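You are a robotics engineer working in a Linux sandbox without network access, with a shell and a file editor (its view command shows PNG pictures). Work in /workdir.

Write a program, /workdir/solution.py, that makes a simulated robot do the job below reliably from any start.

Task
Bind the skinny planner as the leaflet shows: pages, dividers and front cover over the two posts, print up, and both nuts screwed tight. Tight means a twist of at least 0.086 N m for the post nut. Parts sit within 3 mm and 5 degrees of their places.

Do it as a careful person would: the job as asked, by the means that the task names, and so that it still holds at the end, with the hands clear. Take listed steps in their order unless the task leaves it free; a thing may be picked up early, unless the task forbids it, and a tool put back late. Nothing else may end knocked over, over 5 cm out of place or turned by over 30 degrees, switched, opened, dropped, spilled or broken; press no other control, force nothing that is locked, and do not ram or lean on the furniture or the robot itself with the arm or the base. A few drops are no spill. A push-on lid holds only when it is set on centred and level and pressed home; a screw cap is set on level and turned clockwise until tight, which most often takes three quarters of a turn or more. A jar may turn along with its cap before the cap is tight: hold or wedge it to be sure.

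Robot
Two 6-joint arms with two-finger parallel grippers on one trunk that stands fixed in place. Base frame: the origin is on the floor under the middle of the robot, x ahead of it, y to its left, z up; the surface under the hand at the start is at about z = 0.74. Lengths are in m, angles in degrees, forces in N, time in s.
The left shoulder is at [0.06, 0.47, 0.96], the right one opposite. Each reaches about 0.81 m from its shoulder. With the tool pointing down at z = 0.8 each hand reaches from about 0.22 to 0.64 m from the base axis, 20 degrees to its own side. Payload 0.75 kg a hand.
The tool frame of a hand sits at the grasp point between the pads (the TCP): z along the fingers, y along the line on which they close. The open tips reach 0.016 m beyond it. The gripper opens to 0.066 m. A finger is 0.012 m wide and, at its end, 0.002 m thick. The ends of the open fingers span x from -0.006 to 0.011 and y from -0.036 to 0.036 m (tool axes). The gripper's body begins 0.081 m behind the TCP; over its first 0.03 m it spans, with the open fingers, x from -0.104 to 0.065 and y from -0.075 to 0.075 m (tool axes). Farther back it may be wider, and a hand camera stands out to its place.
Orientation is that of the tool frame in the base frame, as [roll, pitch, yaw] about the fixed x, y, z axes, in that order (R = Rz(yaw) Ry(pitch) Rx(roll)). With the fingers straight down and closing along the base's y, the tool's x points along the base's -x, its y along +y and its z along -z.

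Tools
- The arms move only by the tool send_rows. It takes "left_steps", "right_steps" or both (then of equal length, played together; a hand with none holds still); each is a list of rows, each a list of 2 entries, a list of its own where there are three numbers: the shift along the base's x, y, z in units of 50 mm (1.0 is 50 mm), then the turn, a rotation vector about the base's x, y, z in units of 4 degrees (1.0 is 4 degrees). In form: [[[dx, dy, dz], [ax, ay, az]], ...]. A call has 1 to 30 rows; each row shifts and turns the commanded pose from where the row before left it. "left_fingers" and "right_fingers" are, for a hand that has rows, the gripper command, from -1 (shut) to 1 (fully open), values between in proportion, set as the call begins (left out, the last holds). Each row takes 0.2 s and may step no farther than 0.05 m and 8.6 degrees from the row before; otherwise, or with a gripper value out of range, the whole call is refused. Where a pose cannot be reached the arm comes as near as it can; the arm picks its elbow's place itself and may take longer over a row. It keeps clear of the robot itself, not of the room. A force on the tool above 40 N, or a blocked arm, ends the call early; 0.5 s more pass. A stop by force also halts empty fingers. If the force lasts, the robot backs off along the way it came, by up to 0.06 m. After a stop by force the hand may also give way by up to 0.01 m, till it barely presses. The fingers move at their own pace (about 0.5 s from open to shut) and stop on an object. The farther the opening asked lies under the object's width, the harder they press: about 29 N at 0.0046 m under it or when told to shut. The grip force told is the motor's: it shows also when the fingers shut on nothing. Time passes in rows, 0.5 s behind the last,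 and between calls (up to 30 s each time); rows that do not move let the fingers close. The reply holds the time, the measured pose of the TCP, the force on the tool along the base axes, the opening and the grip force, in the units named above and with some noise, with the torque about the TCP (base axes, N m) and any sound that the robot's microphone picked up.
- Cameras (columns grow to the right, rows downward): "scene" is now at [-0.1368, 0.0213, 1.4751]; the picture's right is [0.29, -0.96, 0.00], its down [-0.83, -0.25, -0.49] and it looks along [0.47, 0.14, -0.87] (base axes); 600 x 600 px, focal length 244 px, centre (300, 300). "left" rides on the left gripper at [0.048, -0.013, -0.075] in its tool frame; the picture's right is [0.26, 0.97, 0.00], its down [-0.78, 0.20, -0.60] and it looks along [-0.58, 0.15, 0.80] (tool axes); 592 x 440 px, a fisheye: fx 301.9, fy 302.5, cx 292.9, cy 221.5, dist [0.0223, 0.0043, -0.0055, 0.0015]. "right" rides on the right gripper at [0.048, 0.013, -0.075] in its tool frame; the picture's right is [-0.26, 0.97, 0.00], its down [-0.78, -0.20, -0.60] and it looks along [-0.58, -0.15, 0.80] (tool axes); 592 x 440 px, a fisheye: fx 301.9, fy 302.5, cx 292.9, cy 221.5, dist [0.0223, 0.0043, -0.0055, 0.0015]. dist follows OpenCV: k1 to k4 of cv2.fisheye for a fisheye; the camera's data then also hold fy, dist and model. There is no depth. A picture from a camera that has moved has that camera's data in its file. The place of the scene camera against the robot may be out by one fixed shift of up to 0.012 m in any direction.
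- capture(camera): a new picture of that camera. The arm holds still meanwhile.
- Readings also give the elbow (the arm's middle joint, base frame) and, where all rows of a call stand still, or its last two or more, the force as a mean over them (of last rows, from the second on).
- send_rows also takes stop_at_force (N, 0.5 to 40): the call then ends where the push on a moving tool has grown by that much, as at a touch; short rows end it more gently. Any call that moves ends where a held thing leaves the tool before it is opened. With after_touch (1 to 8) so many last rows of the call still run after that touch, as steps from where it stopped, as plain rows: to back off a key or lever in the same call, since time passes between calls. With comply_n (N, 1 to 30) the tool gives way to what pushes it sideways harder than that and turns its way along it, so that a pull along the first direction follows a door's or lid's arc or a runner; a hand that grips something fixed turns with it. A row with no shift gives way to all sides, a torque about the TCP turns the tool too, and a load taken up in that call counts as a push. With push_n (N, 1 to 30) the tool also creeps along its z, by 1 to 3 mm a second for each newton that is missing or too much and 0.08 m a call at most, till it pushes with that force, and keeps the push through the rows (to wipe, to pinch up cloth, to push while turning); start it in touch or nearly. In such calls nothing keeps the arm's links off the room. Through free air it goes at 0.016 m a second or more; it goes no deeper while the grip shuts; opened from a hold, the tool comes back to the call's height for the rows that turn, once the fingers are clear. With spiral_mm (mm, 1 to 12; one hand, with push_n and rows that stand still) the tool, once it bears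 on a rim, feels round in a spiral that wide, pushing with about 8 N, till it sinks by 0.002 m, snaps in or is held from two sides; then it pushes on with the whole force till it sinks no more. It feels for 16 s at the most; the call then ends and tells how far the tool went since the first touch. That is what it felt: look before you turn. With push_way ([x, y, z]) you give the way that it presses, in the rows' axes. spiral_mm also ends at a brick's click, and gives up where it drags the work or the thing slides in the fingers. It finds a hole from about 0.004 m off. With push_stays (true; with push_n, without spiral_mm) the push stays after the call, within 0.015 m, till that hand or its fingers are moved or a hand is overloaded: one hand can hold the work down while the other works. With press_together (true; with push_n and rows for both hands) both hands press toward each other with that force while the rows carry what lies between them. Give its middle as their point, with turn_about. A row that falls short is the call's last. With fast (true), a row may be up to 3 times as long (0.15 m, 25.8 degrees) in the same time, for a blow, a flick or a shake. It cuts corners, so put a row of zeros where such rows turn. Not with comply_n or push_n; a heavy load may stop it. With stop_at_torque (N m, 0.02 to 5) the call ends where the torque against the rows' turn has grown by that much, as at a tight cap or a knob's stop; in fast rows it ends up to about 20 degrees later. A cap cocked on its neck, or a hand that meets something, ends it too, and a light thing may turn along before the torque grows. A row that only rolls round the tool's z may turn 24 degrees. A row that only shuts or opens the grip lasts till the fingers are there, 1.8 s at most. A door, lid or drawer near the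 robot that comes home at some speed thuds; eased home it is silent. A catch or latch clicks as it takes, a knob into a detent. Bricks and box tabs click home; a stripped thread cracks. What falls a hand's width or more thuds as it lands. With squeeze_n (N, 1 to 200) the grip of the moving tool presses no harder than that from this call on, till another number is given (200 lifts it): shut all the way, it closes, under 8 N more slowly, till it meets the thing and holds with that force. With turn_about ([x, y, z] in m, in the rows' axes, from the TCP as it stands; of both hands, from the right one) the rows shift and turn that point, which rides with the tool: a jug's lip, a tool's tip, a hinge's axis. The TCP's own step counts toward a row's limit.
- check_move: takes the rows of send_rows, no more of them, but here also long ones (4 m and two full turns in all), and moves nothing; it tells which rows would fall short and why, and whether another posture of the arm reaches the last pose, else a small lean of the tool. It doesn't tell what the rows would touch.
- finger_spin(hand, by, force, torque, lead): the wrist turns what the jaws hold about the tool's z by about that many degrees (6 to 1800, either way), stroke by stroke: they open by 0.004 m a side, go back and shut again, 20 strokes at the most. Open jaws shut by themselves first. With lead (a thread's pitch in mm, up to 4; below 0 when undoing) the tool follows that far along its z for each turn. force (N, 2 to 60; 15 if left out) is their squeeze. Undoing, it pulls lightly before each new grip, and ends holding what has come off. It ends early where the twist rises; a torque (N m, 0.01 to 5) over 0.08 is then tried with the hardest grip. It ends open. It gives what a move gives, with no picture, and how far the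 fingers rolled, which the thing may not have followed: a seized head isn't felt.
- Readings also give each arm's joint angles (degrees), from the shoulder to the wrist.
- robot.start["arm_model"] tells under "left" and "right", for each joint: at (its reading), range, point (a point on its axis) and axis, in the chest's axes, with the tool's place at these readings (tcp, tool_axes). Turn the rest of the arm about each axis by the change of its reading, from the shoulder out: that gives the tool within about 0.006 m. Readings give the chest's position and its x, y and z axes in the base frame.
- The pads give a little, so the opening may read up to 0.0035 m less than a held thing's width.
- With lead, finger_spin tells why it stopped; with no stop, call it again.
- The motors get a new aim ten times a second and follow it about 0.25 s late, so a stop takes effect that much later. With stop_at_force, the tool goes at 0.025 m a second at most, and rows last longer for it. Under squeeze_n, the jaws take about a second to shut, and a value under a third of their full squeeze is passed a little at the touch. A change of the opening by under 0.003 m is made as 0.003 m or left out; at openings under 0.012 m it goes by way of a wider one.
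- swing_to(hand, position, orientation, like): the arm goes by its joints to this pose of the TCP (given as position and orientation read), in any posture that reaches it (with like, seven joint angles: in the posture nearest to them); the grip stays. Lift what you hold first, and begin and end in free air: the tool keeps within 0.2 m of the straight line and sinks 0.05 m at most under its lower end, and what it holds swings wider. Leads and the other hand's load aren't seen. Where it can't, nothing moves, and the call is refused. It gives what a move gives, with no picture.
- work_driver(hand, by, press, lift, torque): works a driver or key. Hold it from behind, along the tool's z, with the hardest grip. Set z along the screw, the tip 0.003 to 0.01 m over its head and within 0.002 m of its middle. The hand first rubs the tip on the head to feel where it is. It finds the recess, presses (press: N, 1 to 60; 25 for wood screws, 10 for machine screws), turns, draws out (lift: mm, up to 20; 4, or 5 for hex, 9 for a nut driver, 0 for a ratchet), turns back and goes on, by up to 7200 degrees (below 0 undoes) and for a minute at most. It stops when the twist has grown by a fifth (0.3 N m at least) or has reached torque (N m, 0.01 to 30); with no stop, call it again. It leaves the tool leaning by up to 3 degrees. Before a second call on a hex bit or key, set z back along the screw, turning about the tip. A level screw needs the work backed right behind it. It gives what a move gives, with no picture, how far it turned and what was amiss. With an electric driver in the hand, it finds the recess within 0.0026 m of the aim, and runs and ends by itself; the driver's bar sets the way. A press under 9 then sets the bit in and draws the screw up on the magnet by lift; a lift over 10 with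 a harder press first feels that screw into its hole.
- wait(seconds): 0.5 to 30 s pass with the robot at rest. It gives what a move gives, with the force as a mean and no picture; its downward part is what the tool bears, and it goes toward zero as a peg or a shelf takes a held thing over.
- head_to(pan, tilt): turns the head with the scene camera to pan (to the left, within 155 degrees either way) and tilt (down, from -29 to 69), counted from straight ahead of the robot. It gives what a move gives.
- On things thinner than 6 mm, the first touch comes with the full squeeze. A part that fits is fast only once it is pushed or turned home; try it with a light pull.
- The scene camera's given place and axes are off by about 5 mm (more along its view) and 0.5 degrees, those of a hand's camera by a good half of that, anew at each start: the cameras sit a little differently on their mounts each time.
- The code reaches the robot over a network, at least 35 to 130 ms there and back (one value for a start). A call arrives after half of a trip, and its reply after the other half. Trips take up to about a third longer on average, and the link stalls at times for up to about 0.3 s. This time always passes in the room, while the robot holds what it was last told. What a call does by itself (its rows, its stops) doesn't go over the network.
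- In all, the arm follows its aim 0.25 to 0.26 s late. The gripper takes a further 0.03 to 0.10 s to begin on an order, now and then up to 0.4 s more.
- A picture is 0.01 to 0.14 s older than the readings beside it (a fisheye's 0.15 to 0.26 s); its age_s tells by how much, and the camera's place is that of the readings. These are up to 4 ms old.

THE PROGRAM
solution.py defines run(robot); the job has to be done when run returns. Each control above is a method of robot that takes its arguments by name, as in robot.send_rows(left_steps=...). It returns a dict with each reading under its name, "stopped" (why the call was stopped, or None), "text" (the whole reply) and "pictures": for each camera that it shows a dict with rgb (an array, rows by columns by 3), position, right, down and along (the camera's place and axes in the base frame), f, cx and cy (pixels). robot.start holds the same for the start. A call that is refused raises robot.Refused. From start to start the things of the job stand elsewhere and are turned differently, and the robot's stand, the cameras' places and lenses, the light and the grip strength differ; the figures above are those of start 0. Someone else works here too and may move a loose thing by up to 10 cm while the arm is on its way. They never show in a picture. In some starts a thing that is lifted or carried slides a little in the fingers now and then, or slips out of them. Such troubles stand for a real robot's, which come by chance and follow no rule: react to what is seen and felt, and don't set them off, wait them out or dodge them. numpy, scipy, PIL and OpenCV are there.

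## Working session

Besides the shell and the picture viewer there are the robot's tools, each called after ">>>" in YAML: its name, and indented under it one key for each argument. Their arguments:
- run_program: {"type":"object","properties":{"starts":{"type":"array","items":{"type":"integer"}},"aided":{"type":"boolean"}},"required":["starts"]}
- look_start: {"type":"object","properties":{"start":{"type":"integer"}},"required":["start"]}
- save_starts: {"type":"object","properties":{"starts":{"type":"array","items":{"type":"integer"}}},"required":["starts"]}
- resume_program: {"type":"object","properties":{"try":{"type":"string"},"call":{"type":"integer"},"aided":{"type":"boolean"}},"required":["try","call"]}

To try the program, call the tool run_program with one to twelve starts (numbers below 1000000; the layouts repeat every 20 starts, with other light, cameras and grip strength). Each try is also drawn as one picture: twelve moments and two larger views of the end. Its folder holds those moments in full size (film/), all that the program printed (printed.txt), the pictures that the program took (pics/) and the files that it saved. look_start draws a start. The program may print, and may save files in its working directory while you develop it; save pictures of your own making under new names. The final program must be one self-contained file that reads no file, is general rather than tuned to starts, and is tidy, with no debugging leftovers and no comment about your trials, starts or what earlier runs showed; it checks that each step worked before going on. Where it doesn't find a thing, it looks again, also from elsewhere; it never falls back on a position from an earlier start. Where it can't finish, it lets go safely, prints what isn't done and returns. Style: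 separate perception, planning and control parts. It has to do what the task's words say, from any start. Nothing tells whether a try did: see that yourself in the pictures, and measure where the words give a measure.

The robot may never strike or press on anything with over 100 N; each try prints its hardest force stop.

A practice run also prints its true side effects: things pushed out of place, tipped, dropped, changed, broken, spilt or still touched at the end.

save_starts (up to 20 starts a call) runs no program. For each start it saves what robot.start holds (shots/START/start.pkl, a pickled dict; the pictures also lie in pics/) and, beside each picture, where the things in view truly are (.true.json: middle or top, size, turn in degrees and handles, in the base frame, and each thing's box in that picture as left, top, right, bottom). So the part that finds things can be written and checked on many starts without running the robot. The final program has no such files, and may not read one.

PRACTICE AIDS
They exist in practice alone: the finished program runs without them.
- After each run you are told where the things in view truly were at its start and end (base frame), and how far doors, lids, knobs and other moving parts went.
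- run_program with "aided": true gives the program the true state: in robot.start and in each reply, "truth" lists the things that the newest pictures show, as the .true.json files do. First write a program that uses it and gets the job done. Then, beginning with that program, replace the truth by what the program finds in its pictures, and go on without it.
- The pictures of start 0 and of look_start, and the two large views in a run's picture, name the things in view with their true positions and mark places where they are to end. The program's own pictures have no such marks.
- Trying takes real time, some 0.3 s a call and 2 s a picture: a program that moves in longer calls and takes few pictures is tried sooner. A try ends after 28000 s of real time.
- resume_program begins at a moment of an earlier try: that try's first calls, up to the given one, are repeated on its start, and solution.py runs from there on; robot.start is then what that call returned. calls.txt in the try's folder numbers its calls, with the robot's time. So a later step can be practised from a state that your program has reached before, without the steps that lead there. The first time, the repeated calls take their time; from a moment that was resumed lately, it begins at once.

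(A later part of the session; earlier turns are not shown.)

```bash
cd /workdir && ls -la . src dev runs && cat layouts.txt
```

```text
.:
total 1260
drwxr-xr-x  8 agent agent    4096 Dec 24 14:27 .
drwxr-xr-x 22 root  root     4096 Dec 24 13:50 ..
drwxr-xr-x  2 agent agent    4096 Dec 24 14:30 dev
-rw-r--r--  1 agent agent   20294 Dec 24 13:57 layouts.txt
-rw-r--r--  1 agent agent 1219721 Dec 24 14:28 m.png
drwxr-xr-x  2 agent agent    4096 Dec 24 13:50 pics
drwxr-xr-x  7 agent agent    4096 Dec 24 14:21 runs
drwxr-xr-x 22 agent agent    4096 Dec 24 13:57 shots
-rw-r--r--  1 agent agent    8989 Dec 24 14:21 solution.py
drwxr-xr-x  2 agent agent    4096 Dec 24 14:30 src
drwxr-xr-x  3 agent agent    4096 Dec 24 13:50 start0

dev:
total 64
drwxr-xr-x 2 agent agent 4096 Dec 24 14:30 .
drwxr-xr-x 8 agent agent 4096 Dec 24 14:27 ..
-rw-r--r-- 1 agent agent  897 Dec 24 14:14 an1.py
-rw-r--r-- 1 agent agent 1422 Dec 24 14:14 an2.py
-rw-r--r-- 1 agent agent  610 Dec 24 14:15 an3.py
-rw-r--r-- 1 agent agent 1899 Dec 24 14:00 base0.py
-rw-r--r-- 1 agent agent 2804 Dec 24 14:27 finger.py
-rw-r--r-- 1 agent agent 3080 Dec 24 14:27 geom.py
-rw-r--r-- 1 agent agent 1237 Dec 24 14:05 kin0.py
-rw-r--r-- 1 agent agent 1426 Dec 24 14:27 load.py
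-rw-r--r-- 1 agent agent 1091 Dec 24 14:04 meas.py
-rw-r--r-- 1 agent agent  805 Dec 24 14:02 mont.py
-rw-r--r-- 1 agent agent 1162 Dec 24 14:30 t_scene.py
-rw-r--r-- 1 agent agent 4358 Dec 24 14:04 vis0.py
-rw-r--r-- 1 agent agent 3144 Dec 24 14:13 vis1.py

runs:
total 28
drwxr-xr-x 7 agent agent 4096 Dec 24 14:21 .
drwxr-xr-x 8 agent agent 4096 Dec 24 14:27 ..
drwxr-xr-x 3 agent agent 4096 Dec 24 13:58 002_start8
drwxr-xr-x 4 agent agent 4096 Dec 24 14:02 003_start0
drwxr-xr-x 4 agent agent 4096 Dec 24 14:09 004_start4
drwxr-xr-x 4 agent agent 4096 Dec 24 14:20 005_start4
drwxr-xr-x 4 agent agent 4096 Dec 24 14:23 006_start9

src:
total 36
drwxr-xr-x 2 agent agent 4096 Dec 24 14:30 .
drwxr-xr-x 8 agent agent 4096 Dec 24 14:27 ..
-rw-r--r-- 1 agent agent 2417 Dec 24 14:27 a_head.py
-rw-r--r-- 1 agent agent 4783 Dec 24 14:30 b_edges.py
-rw-r--r-- 1 agent agent 5447 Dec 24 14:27 c_fit.py
-rw-r--r-- 1 agent agent 4617 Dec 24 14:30 d_find.py
== 0 [0.4291, 0.3023, 0.9967] [0.3349, -0.1109, 1.0422] [16.9, 60.8] [-0.1368  0.0213  1.4751] 244.0 [0.0, 0.0001, 0.9601] [0.06, 0.47, 0.0]
     month page block [0.327, 0.601, 0.76] [0.056, 0.117, 0.005] -92.0
     note page block [0.325, 0.515, 0.76] [0.056, 0.117, 0.005] -92.0
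     page tray [0.31, 0.515, 0.749] [0.26, 0.28, 0.018] -92.0
     week page block [0.322, 0.429, 0.76] [0.056, 0.117, 0.005] -92.0
     post nut [0.227, 0.422, 0.751] [0.015, 0.015, 0.01] -62.0
     back cover [0.342, 0.254, 0.757] [0.056, 0.117, 0.035] -20.0
     planner leaflet [0.645, 0.236, 0.873] [0.42, 0.193, 0.265] -100.0
     orange tab divider [0.358, 0.031, 0.759] [0.056, 0.128, 0.003] -95.0
     post nut [0.241, -0.046, 0.751] [0.015, 0.015, 0.01] 85.0
     cover tray [0.33, -0.053, 0.749] [0.26, 0.28, 0.018] -95.0
     striped front cover [0.345, -0.055, 0.759] [0.056, 0.117, 0.003] -95.0
     teal tab divider [0.344, -0.141, 0.759] [0.056, 0.128, 0.003] -95.0
     folded teal t-shirt [0.53, -0.405, 0.771] [0.189, 0.229, 0.021] -89.0
== 1 [0.4208, 0.2562, 0.9832] [0.3341, -0.1127, 1.0268] [23.8, 47.4] [-0.1249  0.0363  1.4942] 237.1 [-0.0, 0.0002, 0.96] [0.06, 0.47, 0.0]
     month page block [0.398, 0.657, 0.76] [0.056, 0.117, 0.005] -97.0
     page tray [0.372, 0.573, 0.749] [0.26, 0.28, 0.018] -97.0
     note page block [0.387, 0.571, 0.76] [0.056, 0.117, 0.005] -97.0
     post nut [0.286, 0.523, 0.751] [0.015, 0.015, 0.01] -22.0
     week page block [0.377, 0.486, 0.76] [0.056, 0.117, 0.005] -97.0
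     planner leaflet [0.686, 0.274, 0.873] [0.42, 0.193, 0.265] -82.0
     back cover [0.439, 0.24, 0.757] [0.056, 0.117, 0.035] 125.0
     orange tab divider [0.376, 0.049, 0.759] [0.056, 0.128, 0.003] -87.0
     post nut [0.287, -0.033, 0.751] [0.015, 0.015, 0.01] 138.0
     striped front cover [0.375, -0.037, 0.759] [0.056, 0.117, 0.003] -87.0
     cover tray [0.36, -0.038, 0.749] [0.26, 0.28, 0.018] -87.0
     teal tab divider [0.385, -0.123, 0.759] [0.056, 0.128, 0.003] -87.0
     folded teal t-shirt [0.59, -0.351, 0.75] [0.189, 0.229, 0.021] -91.0
     folded teal t-shirt [0.58, -0.355, 0.771] [0.189, 0.229, 0.021] -89.0
== 2 [0.325, 0.1392, 1.0289] [0.3257, -0.1359, 1.0332] [18.3, 57.4] [-0.133   0.0245  1.4796] 252.9 [-0.0002, -0.0, 0.9601] [0.06, 0.47, 0.0]
     month page block [0.323, 0.573, 0.76] [0.056, 0.117, 0.005] -88.0
     note page block [0.326, 0.487, 0.76] [0.056, 0.117, 0.005] -88.0
     page tray [0.311, 0.486, 0.749] [0.26, 0.28, 0.018] -88.0
     post nut [0.241, 0.453, 0.751] [0.015, 0.015, 0.01] 52.0
     week page block [0.329, 0.401, 0.76] [0.056, 0.117, 0.005] -88.0
     planner leaflet [0.634, 0.226, 0.873] [0.42, 0.193, 0.265] -85.0
     back cover [0.419, 0.195, 0.757] [0.056, 0.117, 0.035] -165.0
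     orange tab divider [0.371, 0.026, 0.759] [0.056, 0.128, 0.003] -93.0
     post nut [0.255, -0.053, 0.751] [0.015, 0.015, 0.01] 87.0
     cover tray [0.345, -0.058, 0.749] [0.26, 0.28, 0.018] -93.0
     striped front cover [0.36, -0.059, 0.759] [0.056, 0.117, 0.003] -93.0
     teal tab divider [0.361, -0.145, 0.759] [0.056, 0.128, 0.003] -93.0
     folded teal t-shirt [0.54, -0.401, 0.75] [0.189, 0.229, 0.021] -91.0
     folded teal t-shirt [0.53, -0.405, 0.771] [0.189, 0.229, 0.021] -89.0
== 3 [0.3191, 0.1538, 1.0572] [0.3166, -0.157, 1.0458] [12.6, 48.1] [-0.1201  0.0195  1.4932] 247.4 [0.0, 0.0, 0.9601] [0.06, 0.47, 0.0]
     month page block [0.39, 0.576, 0.76] [0.056, 0.117, 0.005] -91.0
     note page block [0.388, 0.49, 0.76] [0.056, 0.117, 0.005] -91.0
     post nut [0.294, 0.419, 0.751] [0.015, 0.015, 0.01] 158.0
     week page block [0.387, 0.404, 0.76] [0.056, 0.117, 0.005] -91.0
     back cover [0.391, 0.192, 0.757] [0.056, 0.117, 0.035] -122.0
     planner leaflet [0.664, 0.165, 0.873] [0.42, 0.193, 0.265] -86.0
     orange tab divider [0.389, 0.008, 0.759] [0.056, 0.128, 0.003] -82.0
     striped front cover [0.395, -0.078, 0.759] [0.056, 0.117, 0.003] -82.0
     cover tray [0.38, -0.08, 0.749] [0.26, 0.28, 0.018] -82.0
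     post nut [0.291, -0.093, 0.751] [0.015, 0.015, 0.01] 98.0
     teal tab divider [0.412, -0.163, 0.759] [0.056, 0.128, 0.003] -82.0
== 4 [0.3298, 0.1274, 1.0414] [0.3548, -0.2196, 0.9821] [13.0, 58.8] [-0.1329  0.0171  1.4777] 301.4 [-0.0003, 0.0001, 0.96] [0.06, 0.47, 0.0]
     month page block [0.394, 0.516, 0.76] [0.056, 0.117, 0.005] -88.0
     note page block [0.397, 0.43, 0.76] [0.056, 0.117, 0.005] -88.0
     page tray [0.382, 0.43, 0.749] [0.26, 0.28, 0.018] -88.0
     post nut [0.282, 0.386, 0.751] [0.015, 0.015, 0.01] 23.0
     week page block [0.399, 0.344, 0.76] [0.056, 0.117, 0.005] -88.0
     planner leaflet [0.677, 0.181, 0.873] [0.42, 0.193, 0.265] -91.0
     back cover [0.448, 0.162, 0.757] [0.056, 0.117, 0.035] -100.0
     orange tab divider [0.379, -0.039, 0.759] [0.056, 0.128, 0.003] -83.0
     striped front cover [0.384, -0.125, 0.759] [0.056, 0.117, 0.003] -83.0
     cover tray [0.369, -0.126, 0.749] [0.26, 0.28, 0.018] -83.0
     post nut [0.279, -0.137, 0.751] [0.015, 0.015, 0.01] 97.0
     teal tab divider [0.399, -0.21, 0.759] [0.056, 0.128, 0.003] -83.0
     folded teal t-shirt [0.59, -0.45, 0.75] [0.189, 0.229, 0.021] -91.0
     folded teal t-shirt [0.58, -0.454, 0.771] [0.189, 0.229, 0.021] -89.0
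== 5 [0.3605, 0.2117, 1.0495] [0.3371, -0.1018, 1.0264] [23.5, 45.3] [-0.1226  0.0366  1.4975] 245.0 [0.0, 0.0001, 0.96] [0.06, 0.47, 0.0]
     month page block [0.44, 0.575, 0.76] [0.056, 0.117, 0.005] -90.0
     note page block [0.44, 0.489, 0.76] [0.056, 0.117, 0.005] -90.0
     post nut [0.335, 0.489, 0.751] [0.015, 0.015, 0.01] 90.0
     page tray [0.425, 0.489, 0.749] [0.26, 0.28, 0.018] -90.0
     week page block [0.44, 0.403, 0.76] [0.056, 0.117, 0.005] -90.0
     back cover [0.461, 0.265, 0.757] [0.056, 0.117, 0.035] 32.0
     planner leaflet [0.734, 0.23, 0.873] [0.42, 0.193, 0.265] -87.0
     orange tab divider [0.441, 0.02, 0.759] [0.056, 0.128, 0.003] -95.0
     post nut [0.324, -0.057, 0.751] [0.015, 0.015, 0.01] 85.0
     cover tray [0.413, -0.064, 0.749] [0.26, 0.28, 0.018] -95.0
     striped front cover [0.428, -0.065, 0.759] [0.056, 0.117, 0.003] -95.0
     teal tab divider [0.427, -0.151, 0.759] [0.056, 0.128, 0.003] -95.0
== 6 [0.3419, 0.3264, 1.0457] [0.2867, -0.0219, 1.0725] [17.0, 60.5] [-0.1365  0.0216  1.4754] 225.1 [-0.0, 0.0001, 0.9602] [0.06, 0.47, 0.0]
     month page block [0.34, 0.684, 0.76] [0.056, 0.117, 0.005] -82.0
     note page block [0.352, 0.599, 0.76] [0.056, 0.117, 0.005] -82.0
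     page tray [0.337, 0.597, 0.749] [0.26, 0.28, 0.018] -82.0
     post nut [0.249, 0.57, 0.751] [0.015, 0.015, 0.01] -76.0
     week page block [0.363, 0.514, 0.76] [0.056, 0.117, 0.005] -82.0
     back cover [0.334, 0.305, 0.757] [0.056, 0.117, 0.035] -89.0
     planner leaflet [0.643, 0.263, 0.873] [0.42, 0.193, 0.265] -83.0
     orange tab divider [0.355, 0.068, 0.759] [0.056, 0.128, 0.003] -88.0
     striped front cover [0.352, -0.018, 0.759] [0.056, 0.117, 0.003] -88.0
     cover tray [0.337, -0.018, 0.749] [0.26, 0.28, 0.018] -88.0
     post nut [0.264, -0.038, 0.751] [0.015, 0.015, 0.01] 110.0
     teal tab divider [0.36, -0.104, 0.759] [0.056, 0.128, 0.003] -88.0
== 7 [0.4047, 0.3547, 0.9804] [0.3483, -0.0431, 0.9677] [19.1, 56.6] [-0.1324  0.0258  1.4806] 254.6 [0.0001, 0.0002, 0.9601] [0.06, 0.47, 0.0]
     month page block [0.406, 0.595, 0.76] [0.056, 0.117, 0.005] -87.0
     note page block [0.41, 0.509, 0.76] [0.056, 0.117, 0.005] -87.0
     page tray [0.395, 0.509, 0.749] [0.26, 0.28, 0.018] -87.0
     week page block [0.413, 0.424, 0.76] [0.056, 0.117, 0.005] -87.0
     post nut [0.313, 0.419, 0.751] [0.015, 0.015, 0.01] 38.0
     planner leaflet [0.657, 0.283, 0.873] [0.42, 0.193, 0.265] -89.0
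     back cover [0.446, 0.244, 0.757] [0.056, 0.117, 0.035] -100.0
     orange tab divider [0.401, 0.114, 0.759] [0.056, 0.128, 0.003] -95.0
     post nut [0.283, 0.039, 0.751] [0.015, 0.015, 0.01] 85.0
     cover tray [0.373, 0.031, 0.749] [0.26, 0.28, 0.018] -95.0
     striped front cover [0.388, 0.029, 0.759] [0.056, 0.117, 0.003] -95.0
     teal tab divider [0.385, -0.057, 0.759] [0.056, 0.128, 0.003] -95.0
     folded teal t-shirt [0.59, -0.351, 0.75] [0.189, 0.229, 0.021] -91.0
     folded teal t-shirt [0.58, -0.355, 0.771] [0.189, 0.229, 0.021] -89.0
== 8 [0.3547, 0.2943, 1.0493] [0.3453, -0.0655, 0.9843] [16.3, 60.1] [-0.1357  0.021   1.476 ] 288.7 [0.0001, -0.0002, 0.9601] [0.06, 0.47, 0.0]
     month page block [0.352, 0.577, 0.76] [0.056, 0.117, 0.005] -89.0
     note page block [0.353, 0.491, 0.76] [0.056, 0.117, 0.005] -89.0
     page tray [0.338, 0.491, 0.749] [0.26, 0.28, 0.018] -89.0
     week page block [0.354, 0.405, 0.76] [0.056, 0.117, 0.005] -89.0
     post nut [0.252, 0.397, 0.751] [0.015, 0.015, 0.01] -167.0
     back cover [0.35, 0.26, 0.757] [0.056, 0.117, 0.035] -73.0
     planner leaflet [0.618, 0.238, 0.873] [0.42, 0.193, 0.265] -91.0
     orange tab divider [0.362, 0.074, 0.759] [0.056, 0.128, 0.003] -94.0
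     post nut [0.246, -0.003, 0.751] [0.015, 0.015, 0.01] 86.0
     cover tray [0.335, -0.01, 0.749] [0.26, 0.28, 0.018] -94.0
     striped front cover [0.35, -0.011, 0.759] [0.056, 0.117, 0.003] -94.0
     teal tab divider [0.349, -0.097, 0.759] [0.056, 0.128, 0.003] -94.0
     folded teal t-shirt [0.53, -0.405, 0.771] [0.189, 0.229, 0.021] -89.0
== 9 [0.4125, 0.2468, 1.0233] [0.2726, -0.095, 1.0732] [22.6, 60.8] [-0.1393  0.0282  1.475 ] 259.3 [0.0001, -0.0, 0.9601] [0.06, 0.47, 0.0]
     month page block [0.391, 0.54, 0.76] [0.056, 0.117, 0.005] -90.0
     note page block [0.391, 0.454, 0.76] [0.056, 0.117, 0.005] -90.0
     page tray [0.376, 0.454, 0.749] [0.26, 0.28, 0.018] -90.0
     post nut [0.271, 0.42, 0.751] [0.015, 0.015, 0.01] -90.0
     week page block [0.391, 0.368, 0.76] [0.056, 0.117, 0.005] -90.0
     planner leaflet [0.66, 0.222, 0.873] [0.42, 0.193, 0.265] -85.0
     back cover [0.38, 0.185, 0.757] [0.056, 0.117, 0.035] -117.0
     orange tab divider [0.411, 0.065, 0.759] [0.056, 0.128, 0.003] -90.0
     post nut [0.3, -0.02, 0.751] [0.015, 0.015, 0.01] 90.0
     striped front cover [0.405, -0.021, 0.759] [0.056, 0.117, 0.003] -90.0
     cover tray [0.39, -0.021, 0.749] [0.26, 0.28, 0.018] -90.0
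     teal tab divider [0.41, -0.107, 0.759] [0.056, 0.128, 0.003] -90.0
== 10 [0.3415, 0.0891, 1.0135] [0.3433, -0.2801, 1.0011] [10.7, 47.9] [-0.1192  0.0165  1.4935] 292.0 [-0.0002, 0.0001, 0.96] [0.06, 0.47, 0.0]
     month page block [0.378, 0.536, 0.76] [0.056, 0.117, 0.005] -82.0
     note page block [0.391, 0.451, 0.76] [0.056, 0.117, 0.005] -82.0
     post nut [0.31, 0.418, 0.751] [0.015, 0.015, 0.01] -95.0
     week page block [0.404, 0.366, 0.76] [0.056, 0.117, 0.005] -82.0
     back cover [0.379, 0.146, 0.757] [0.056, 0.117, 0.035] 172.0
     planner leaflet [0.7, 0.136, 0.873] [0.42, 0.193, 0.265] -95.0
     orange tab divider [0.402, -0.086, 0.759] [0.056, 0.128, 0.003] -83.0
     striped front cover [0.406, -0.172, 0.759] [0.056, 0.117, 0.003] -83.0
     cover tray [0.391, -0.174, 0.749] [0.26, 0.28, 0.018] -83.0
     post nut [0.302, -0.185, 0.751] [0.015, 0.015, 0.01] 97.0
     teal tab divider [0.422, -0.257, 0.759] [0.056, 0.128, 0.003] -83.0
     folded teal t-shirt [0.59, -0.501, 0.75] [0.189, 0.229, 0.021] -91.0
     folded teal t-shirt [0.58, -0.505, 0.771] [0.189, 0.229, 0.021] -89.0
== 11 [0.263, 0.1219, 1.0766] [0.3743, -0.1833, 0.9972] [20.0, 64.0] [-0.1424  0.0234  1.4711] 245.8 [0.0001, -0.0, 0.9601] [0.06, 0.47, 0.0]
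     month page block [0.358, 0.531, 0.76] [0.056, 0.117, 0.005] -87.0
     note page block [0.362, 0.445, 0.76] [0.056, 0.117, 0.005] -87.0
     week page block [0.366, 0.359, 0.76] [0.056, 0.117, 0.005] -87.0
     post nut [0.277, 0.339, 0.751] [0.015, 0.015, 0.01] -152.0
     back cover [0.309, 0.19, 0.757] [0.056, 0.117, 0.035] 97.0
     orange tab divider [0.355, -0.044, 0.759] [0.056, 0.128, 0.003] -95.0
     post nut [0.238, -0.12, 0.751] [0.015, 0.015, 0.01] 85.0
     cover tray [0.327, -0.128, 0.749] [0.26, 0.28, 0.018] -95.0
     striped front cover [0.342, -0.129, 0.759] [0.056, 0.117, 0.003] -95.0
     teal tab divider [0.34, -0.215, 0.759] [0.056, 0.128, 0.003] -95.0
     folded teal t-shirt [0.54, -0.45, 0.75] [0.189, 0.229, 0.021] -91.0
     folded teal t-shirt [0.53, -0.454, 0.771] [0.189, 0.229, 0.021] -89.0
== 12 [0.3215, 0.1483, 1.0023] [0.3261, -0.1354, 1.0177] [13.6, 63.5] [-0.1396  0.0164  1.4716] 239.6 [-0.0, -0.0, 0.96] [0.06, 0.47, 0.0]
     month page block [0.379, 0.496, 0.76] [0.056, 0.117, 0.005] -91.0
     note page block [0.377, 0.41, 0.76] [0.056, 0.117, 0.005] -91.0
     page tray [0.362, 0.41, 0.749] [0.26, 0.28, 0.018] -91.0
     post nut [0.29, 0.4, 0.751] [0.015, 0.015, 0.01] 108.0
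     week page block [0.375, 0.324, 0.76] [0.056, 0.117, 0.005] -91.0
     back cover [0.406, 0.178, 0.757] [0.056, 0.117, 0.035] -63.0
     planner leaflet [0.686, 0.131, 0.873] [0.42, 0.193, 0.265] -88.0
     orange tab divider [0.424, -0.004, 0.759] [0.056, 0.128, 0.003] -93.0
     post nut [0.309, -0.084, 0.751] [0.015, 0.015, 0.01] 87.0
     striped front cover [0.414, -0.089, 0.759] [0.056, 0.117, 0.003] -93.0
     cover tray [0.399, -0.089, 0.749] [0.26, 0.28, 0.018] -93.0
     teal tab divider [0.415, -0.176, 0.759] [0.056, 0.128, 0.003] -93.0
== 13 [0.272, 0.0994, 1.0714] [0.3825, -0.2268, 1.0463] [13.2, 60.1] [-0.1347  0.017   1.476 ] 235.1 [0.0, -0.0, 0.96] [0.06, 0.47, 0.0]
     month page block [0.416, 0.494, 0.76] [0.056, 0.117, 0.005] -89.0
     note page block [0.417, 0.408, 0.76] [0.056, 0.117, 0.005] -89.0
     post nut [0.317, 0.379, 0.751] [0.015, 0.015, 0.01] -133.0
     week page block [0.419, 0.322, 0.76] [0.056, 0.117, 0.005] -89.0
     back cover [0.404, 0.14, 0.757] [0.056, 0.117, 0.035] -134.0
     orange tab divider [0.398, -0.021, 0.759] [0.056, 0.128, 0.003] -87.0
     striped front cover [0.397, -0.107, 0.759] [0.056, 0.117, 0.003] -87.0
     cover tray [0.382, -0.108, 0.749] [0.26, 0.28, 0.018] -87.0
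     post nut [0.293, -0.113, 0.751] [0.015, 0.015, 0.01] 93.0
     teal tab divider [0.408, -0.192, 0.759] [0.056, 0.128, 0.003] -87.0
     folded teal t-shirt [0.59, -0.451, 0.75] [0.189, 0.229, 0.021] -91.0
     folded teal t-shirt [0.58, -0.455, 0.771] [0.189, 0.229, 0.021] -89.0
== 14 [0.3264, 0.136, 1.0467] [0.3275, -0.1313, 1.0155] [13.8, 53.6] [-0.1266  0.0198  1.4849] 282.2 [0.0002, -0.0001, 0.9601] [0.06, 0.47, 0.0]
     month page block [0.338, 0.543, 0.76] [0.056, 0.117, 0.005] -81.0
     note page block [0.351, 0.458, 0.76] [0.056, 0.117, 0.005] -81.0
     page tray [0.336, 0.456, 0.749] [0.26, 0.28, 0.018] -81.0
     week page block [0.365, 0.374, 0.76] [0.056, 0.117, 0.005] -81.0
     post nut [0.246, 0.371, 0.751] [0.015, 0.015, 0.01] -147.0
     back cover [0.301, 0.241, 0.757] [0.056, 0.117, 0.035] -95.0
     planner leaflet [0.613, 0.23, 0.873] [0.42, 0.193, 0.265] -90.0
     orange tab divider [0.356, -0.005, 0.759] [0.056, 0.128, 0.003] -84.0
     striped front cover [0.359, -0.091, 0.759] [0.056, 0.117, 0.003] -84.0
     cover tray [0.345, -0.093, 0.749] [0.26, 0.28, 0.018] -84.0
     post nut [0.255, -0.101, 0.751] [0.015, 0.015, 0.01] 96.0
     teal tab divider [0.374, -0.176, 0.759] [0.056, 0.128, 0.003] -84.0
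     folded teal t-shirt [0.54, -0.401, 0.75] [0.189, 0.229, 0.021] -91.0
     folded teal t-shirt [0.53, -0.405, 0.771] [0.189, 0.229, 0.021] -89.0
== 15 [0.449, 0.2929, 0.9924] [0.3453, -0.0707, 1.0153] [21.6, 48.8] [-0.1249  0.0326  1.4921] 264.1 [-0.0, 0.0001, 0.9602] [0.06, 0.47, 0.0]
     month page block [0.352, 0.593, 0.76] [0.056, 0.117, 0.005] -89.0
     note page block [0.354, 0.507, 0.76] [0.056, 0.117, 0.005] -89.0
     page tray [0.339, 0.507, 0.749] [0.26, 0.28, 0.018] -89.0
     post nut [0.247, 0.426, 0.751] [0.015, 0.015, 0.01] 0.0
     week page block [0.356, 0.421, 0.76] [0.056, 0.117, 0.005] -89.0
     planner leaflet [0.626, 0.237, 0.873] [0.42, 0.193, 0.265] -96.0
     back cover [0.367, 0.223, 0.757] [0.056, 0.117, 0.035] -94.0
     orange tab divider [0.366, 0.038, 0.759] [0.056, 0.128, 0.003] -91.0
     striped front cover [0.36, -0.048, 0.759] [0.056, 0.117, 0.003] -91.0
     cover tray [0.345, -0.048, 0.749] [0.26, 0.28, 0.018] -91.0
     post nut [0.241, -0.066, 0.751] [0.015, 0.015, 0.01] 13.0
     teal tab divider [0.364, -0.134, 0.759] [0.056, 0.128, 0.003] -91.0
== 16 [0.3753, 0.1842, 1.0153] [0.2806, -0.0682, 1.0683] [14.2, 57.5] [-0.1315  0.019   1.4794] 225.3 [0.0, -0.0, 0.96] [0.06, 0.47, 0.0]
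     month page block [0.422, 0.53, 0.76] [0.056, 0.117, 0.005] -96.0
     page tray [0.398, 0.446, 0.749] [0.26, 0.28, 0.018] -96.0
     note page block [0.413, 0.445, 0.76] [0.056, 0.117, 0.005] -96.0
     post nut [0.3, 0.386, 0.751] [0.015, 0.015, 0.01] 20.0
     week page block [0.404, 0.359, 0.76] [0.056, 0.117, 0.005] -96.0
     back cover [0.418, 0.218, 0.757] [0.056, 0.117, 0.035] 32.0
     planner leaflet [0.678, 0.177, 0.873] [0.42, 0.193, 0.265] -92.0
     orange tab divider [0.396, 0.039, 0.759] [0.056, 0.128, 0.003] -94.0
     post nut [0.28, -0.039, 0.751] [0.015, 0.015, 0.01] 86.0
     cover tray [0.37, -0.045, 0.749] [0.26, 0.28, 0.018] -94.0
     striped front cover [0.385, -0.046, 0.759] [0.056, 0.117, 0.003] -94.0
     teal tab divider [0.385, -0.132, 0.759] [0.056, 0.128, 0.003] -94.0
== 17 [0.3274, 0.1347, 1.0136] [0.3532, -0.2227, 1.0502] [10.5, 46.7] [-0.118   0.0164  1.4953] 281.5 [0.0, 0.0001, 0.96] [0.06, 0.47, 0.0]
     month page block [0.47, 0.472, 0.76] [0.056, 0.117, 0.005] -98.0
     post nut [0.354, 0.402, 0.751] [0.015, 0.015, 0.01] 82.0
     page tray [0.443, 0.389, 0.749] [0.26, 0.28, 0.018] -98.0
     note page block [0.458, 0.387, 0.76] [0.056, 0.117, 0.005] -98.0
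     week page block [0.446, 0.302, 0.76] [0.056, 0.117, 0.005] -98.0
     back cover [0.413, 0.135, 0.757] [0.056, 0.117, 0.035] 41.0
     planner leaflet [0.719, 0.126, 0.873] [0.42, 0.193, 0.265] -91.0
     orange tab divider [0.441, -0.052, 0.759] [0.056, 0.128, 0.003] -88.0
     post nut [0.323, -0.125, 0.751] [0.015, 0.015, 0.01] 136.0
     striped front cover [0.438, -0.138, 0.759] [0.056, 0.117, 0.003] -88.0
     cover tray [0.423, -0.138, 0.749] [0.26, 0.28, 0.018] -88.0
     teal tab divider [0.447, -0.224, 0.759] [0.056, 0.128, 0.003] -88.0
== 18 [0.381, 0.3178, 0.9969] [0.3504, -0.0233, 0.9932] [21.3, 61.3] [-0.1393  0.0263  1.4744] 293.4 [0.0002, 0.0001, 0.9599] [0.06, 0.47, 0.0]
     month page block [0.351, 0.608, 0.76] [0.056, 0.117, 0.005] -95.0
     page tray [0.329, 0.524, 0.749] [0.26, 0.28, 0.018] -95.0
     note page block [0.344, 0.522, 0.76] [0.056, 0.117, 0.005] -95.0
     week page block [0.336, 0.437, 0.76] [0.056, 0.117, 0.005] -95.0
     post nut [0.251, 0.413, 0.751] [0.015, 0.015, 0.01] 177.0
     planner leaflet [0.636, 0.291, 0.873] [0.42, 0.193, 0.265] -93.0
     back cover [0.358, 0.273, 0.757] [0.056, 0.117, 0.035] 101.0
     orange tab divider [0.339, 0.119, 0.759] [0.056, 0.128, 0.003] -83.0
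     striped front cover [0.343, 0.033, 0.759] [0.056, 0.117, 0.003] -83.0
     post nut [0.248, 0.033, 0.751] [0.015, 0.015, 0.01] -97.0
     cover tray [0.328, 0.032, 0.749] [0.26, 0.28, 0.018] -83.0
     teal tab divider [0.358, -0.051, 0.759] [0.056, 0.128, 0.003] -83.0
     folded teal t-shirt [0.54, -0.351, 0.75] [0.189, 0.229, 0.021] -91.0
     folded teal t-shirt [0.53, -0.355, 0.771] [0.189, 0.229, 0.021] -89.0
== 19 [0.337, 0.1067, 1.0278] [0.3251, -0.1384, 1.008] [15.4, 52.1] [-0.1255  0.0224  1.487 ] 285.4 [-0.0001, -0.0001, 0.9601] [0.06, 0.47, 0.0]
     month page block [0.415, 0.584, 0.76] [0.056, 0.117, 0.005] -101.0
     post nut [0.296, 0.519, 0.751] [0.015, 0.015, 0.01] 79.0
     note page block [0.399, 0.5, 0.76] [0.056, 0.117, 0.005] -101.0
     week page block [0.383, 0.415, 0.76] [0.056, 0.117, 0.005] -101.0
     planner leaflet [0.693, 0.175, 0.873] [0.42, 0.193, 0.265] -90.0
     back cover [0.351, 0.135, 0.757] [0.056, 0.117, 0.035] -24.0
     orange tab divider [0.429, -0.019, 0.759] [0.056, 0.128, 0.003] -92.0
     post nut [0.315, -0.101, 0.751] [0.015, 0.015, 0.01] 88.0
     cover tray [0.405, -0.104, 0.749] [0.26, 0.28, 0.018] -92.0
     striped front cover [0.42, -0.105, 0.759] [0.056, 0.117, 0.003] -92.0
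     teal tab divider [0.422, -0.191, 0.759] [0.056, 0.128, 0.003] -92.0
```

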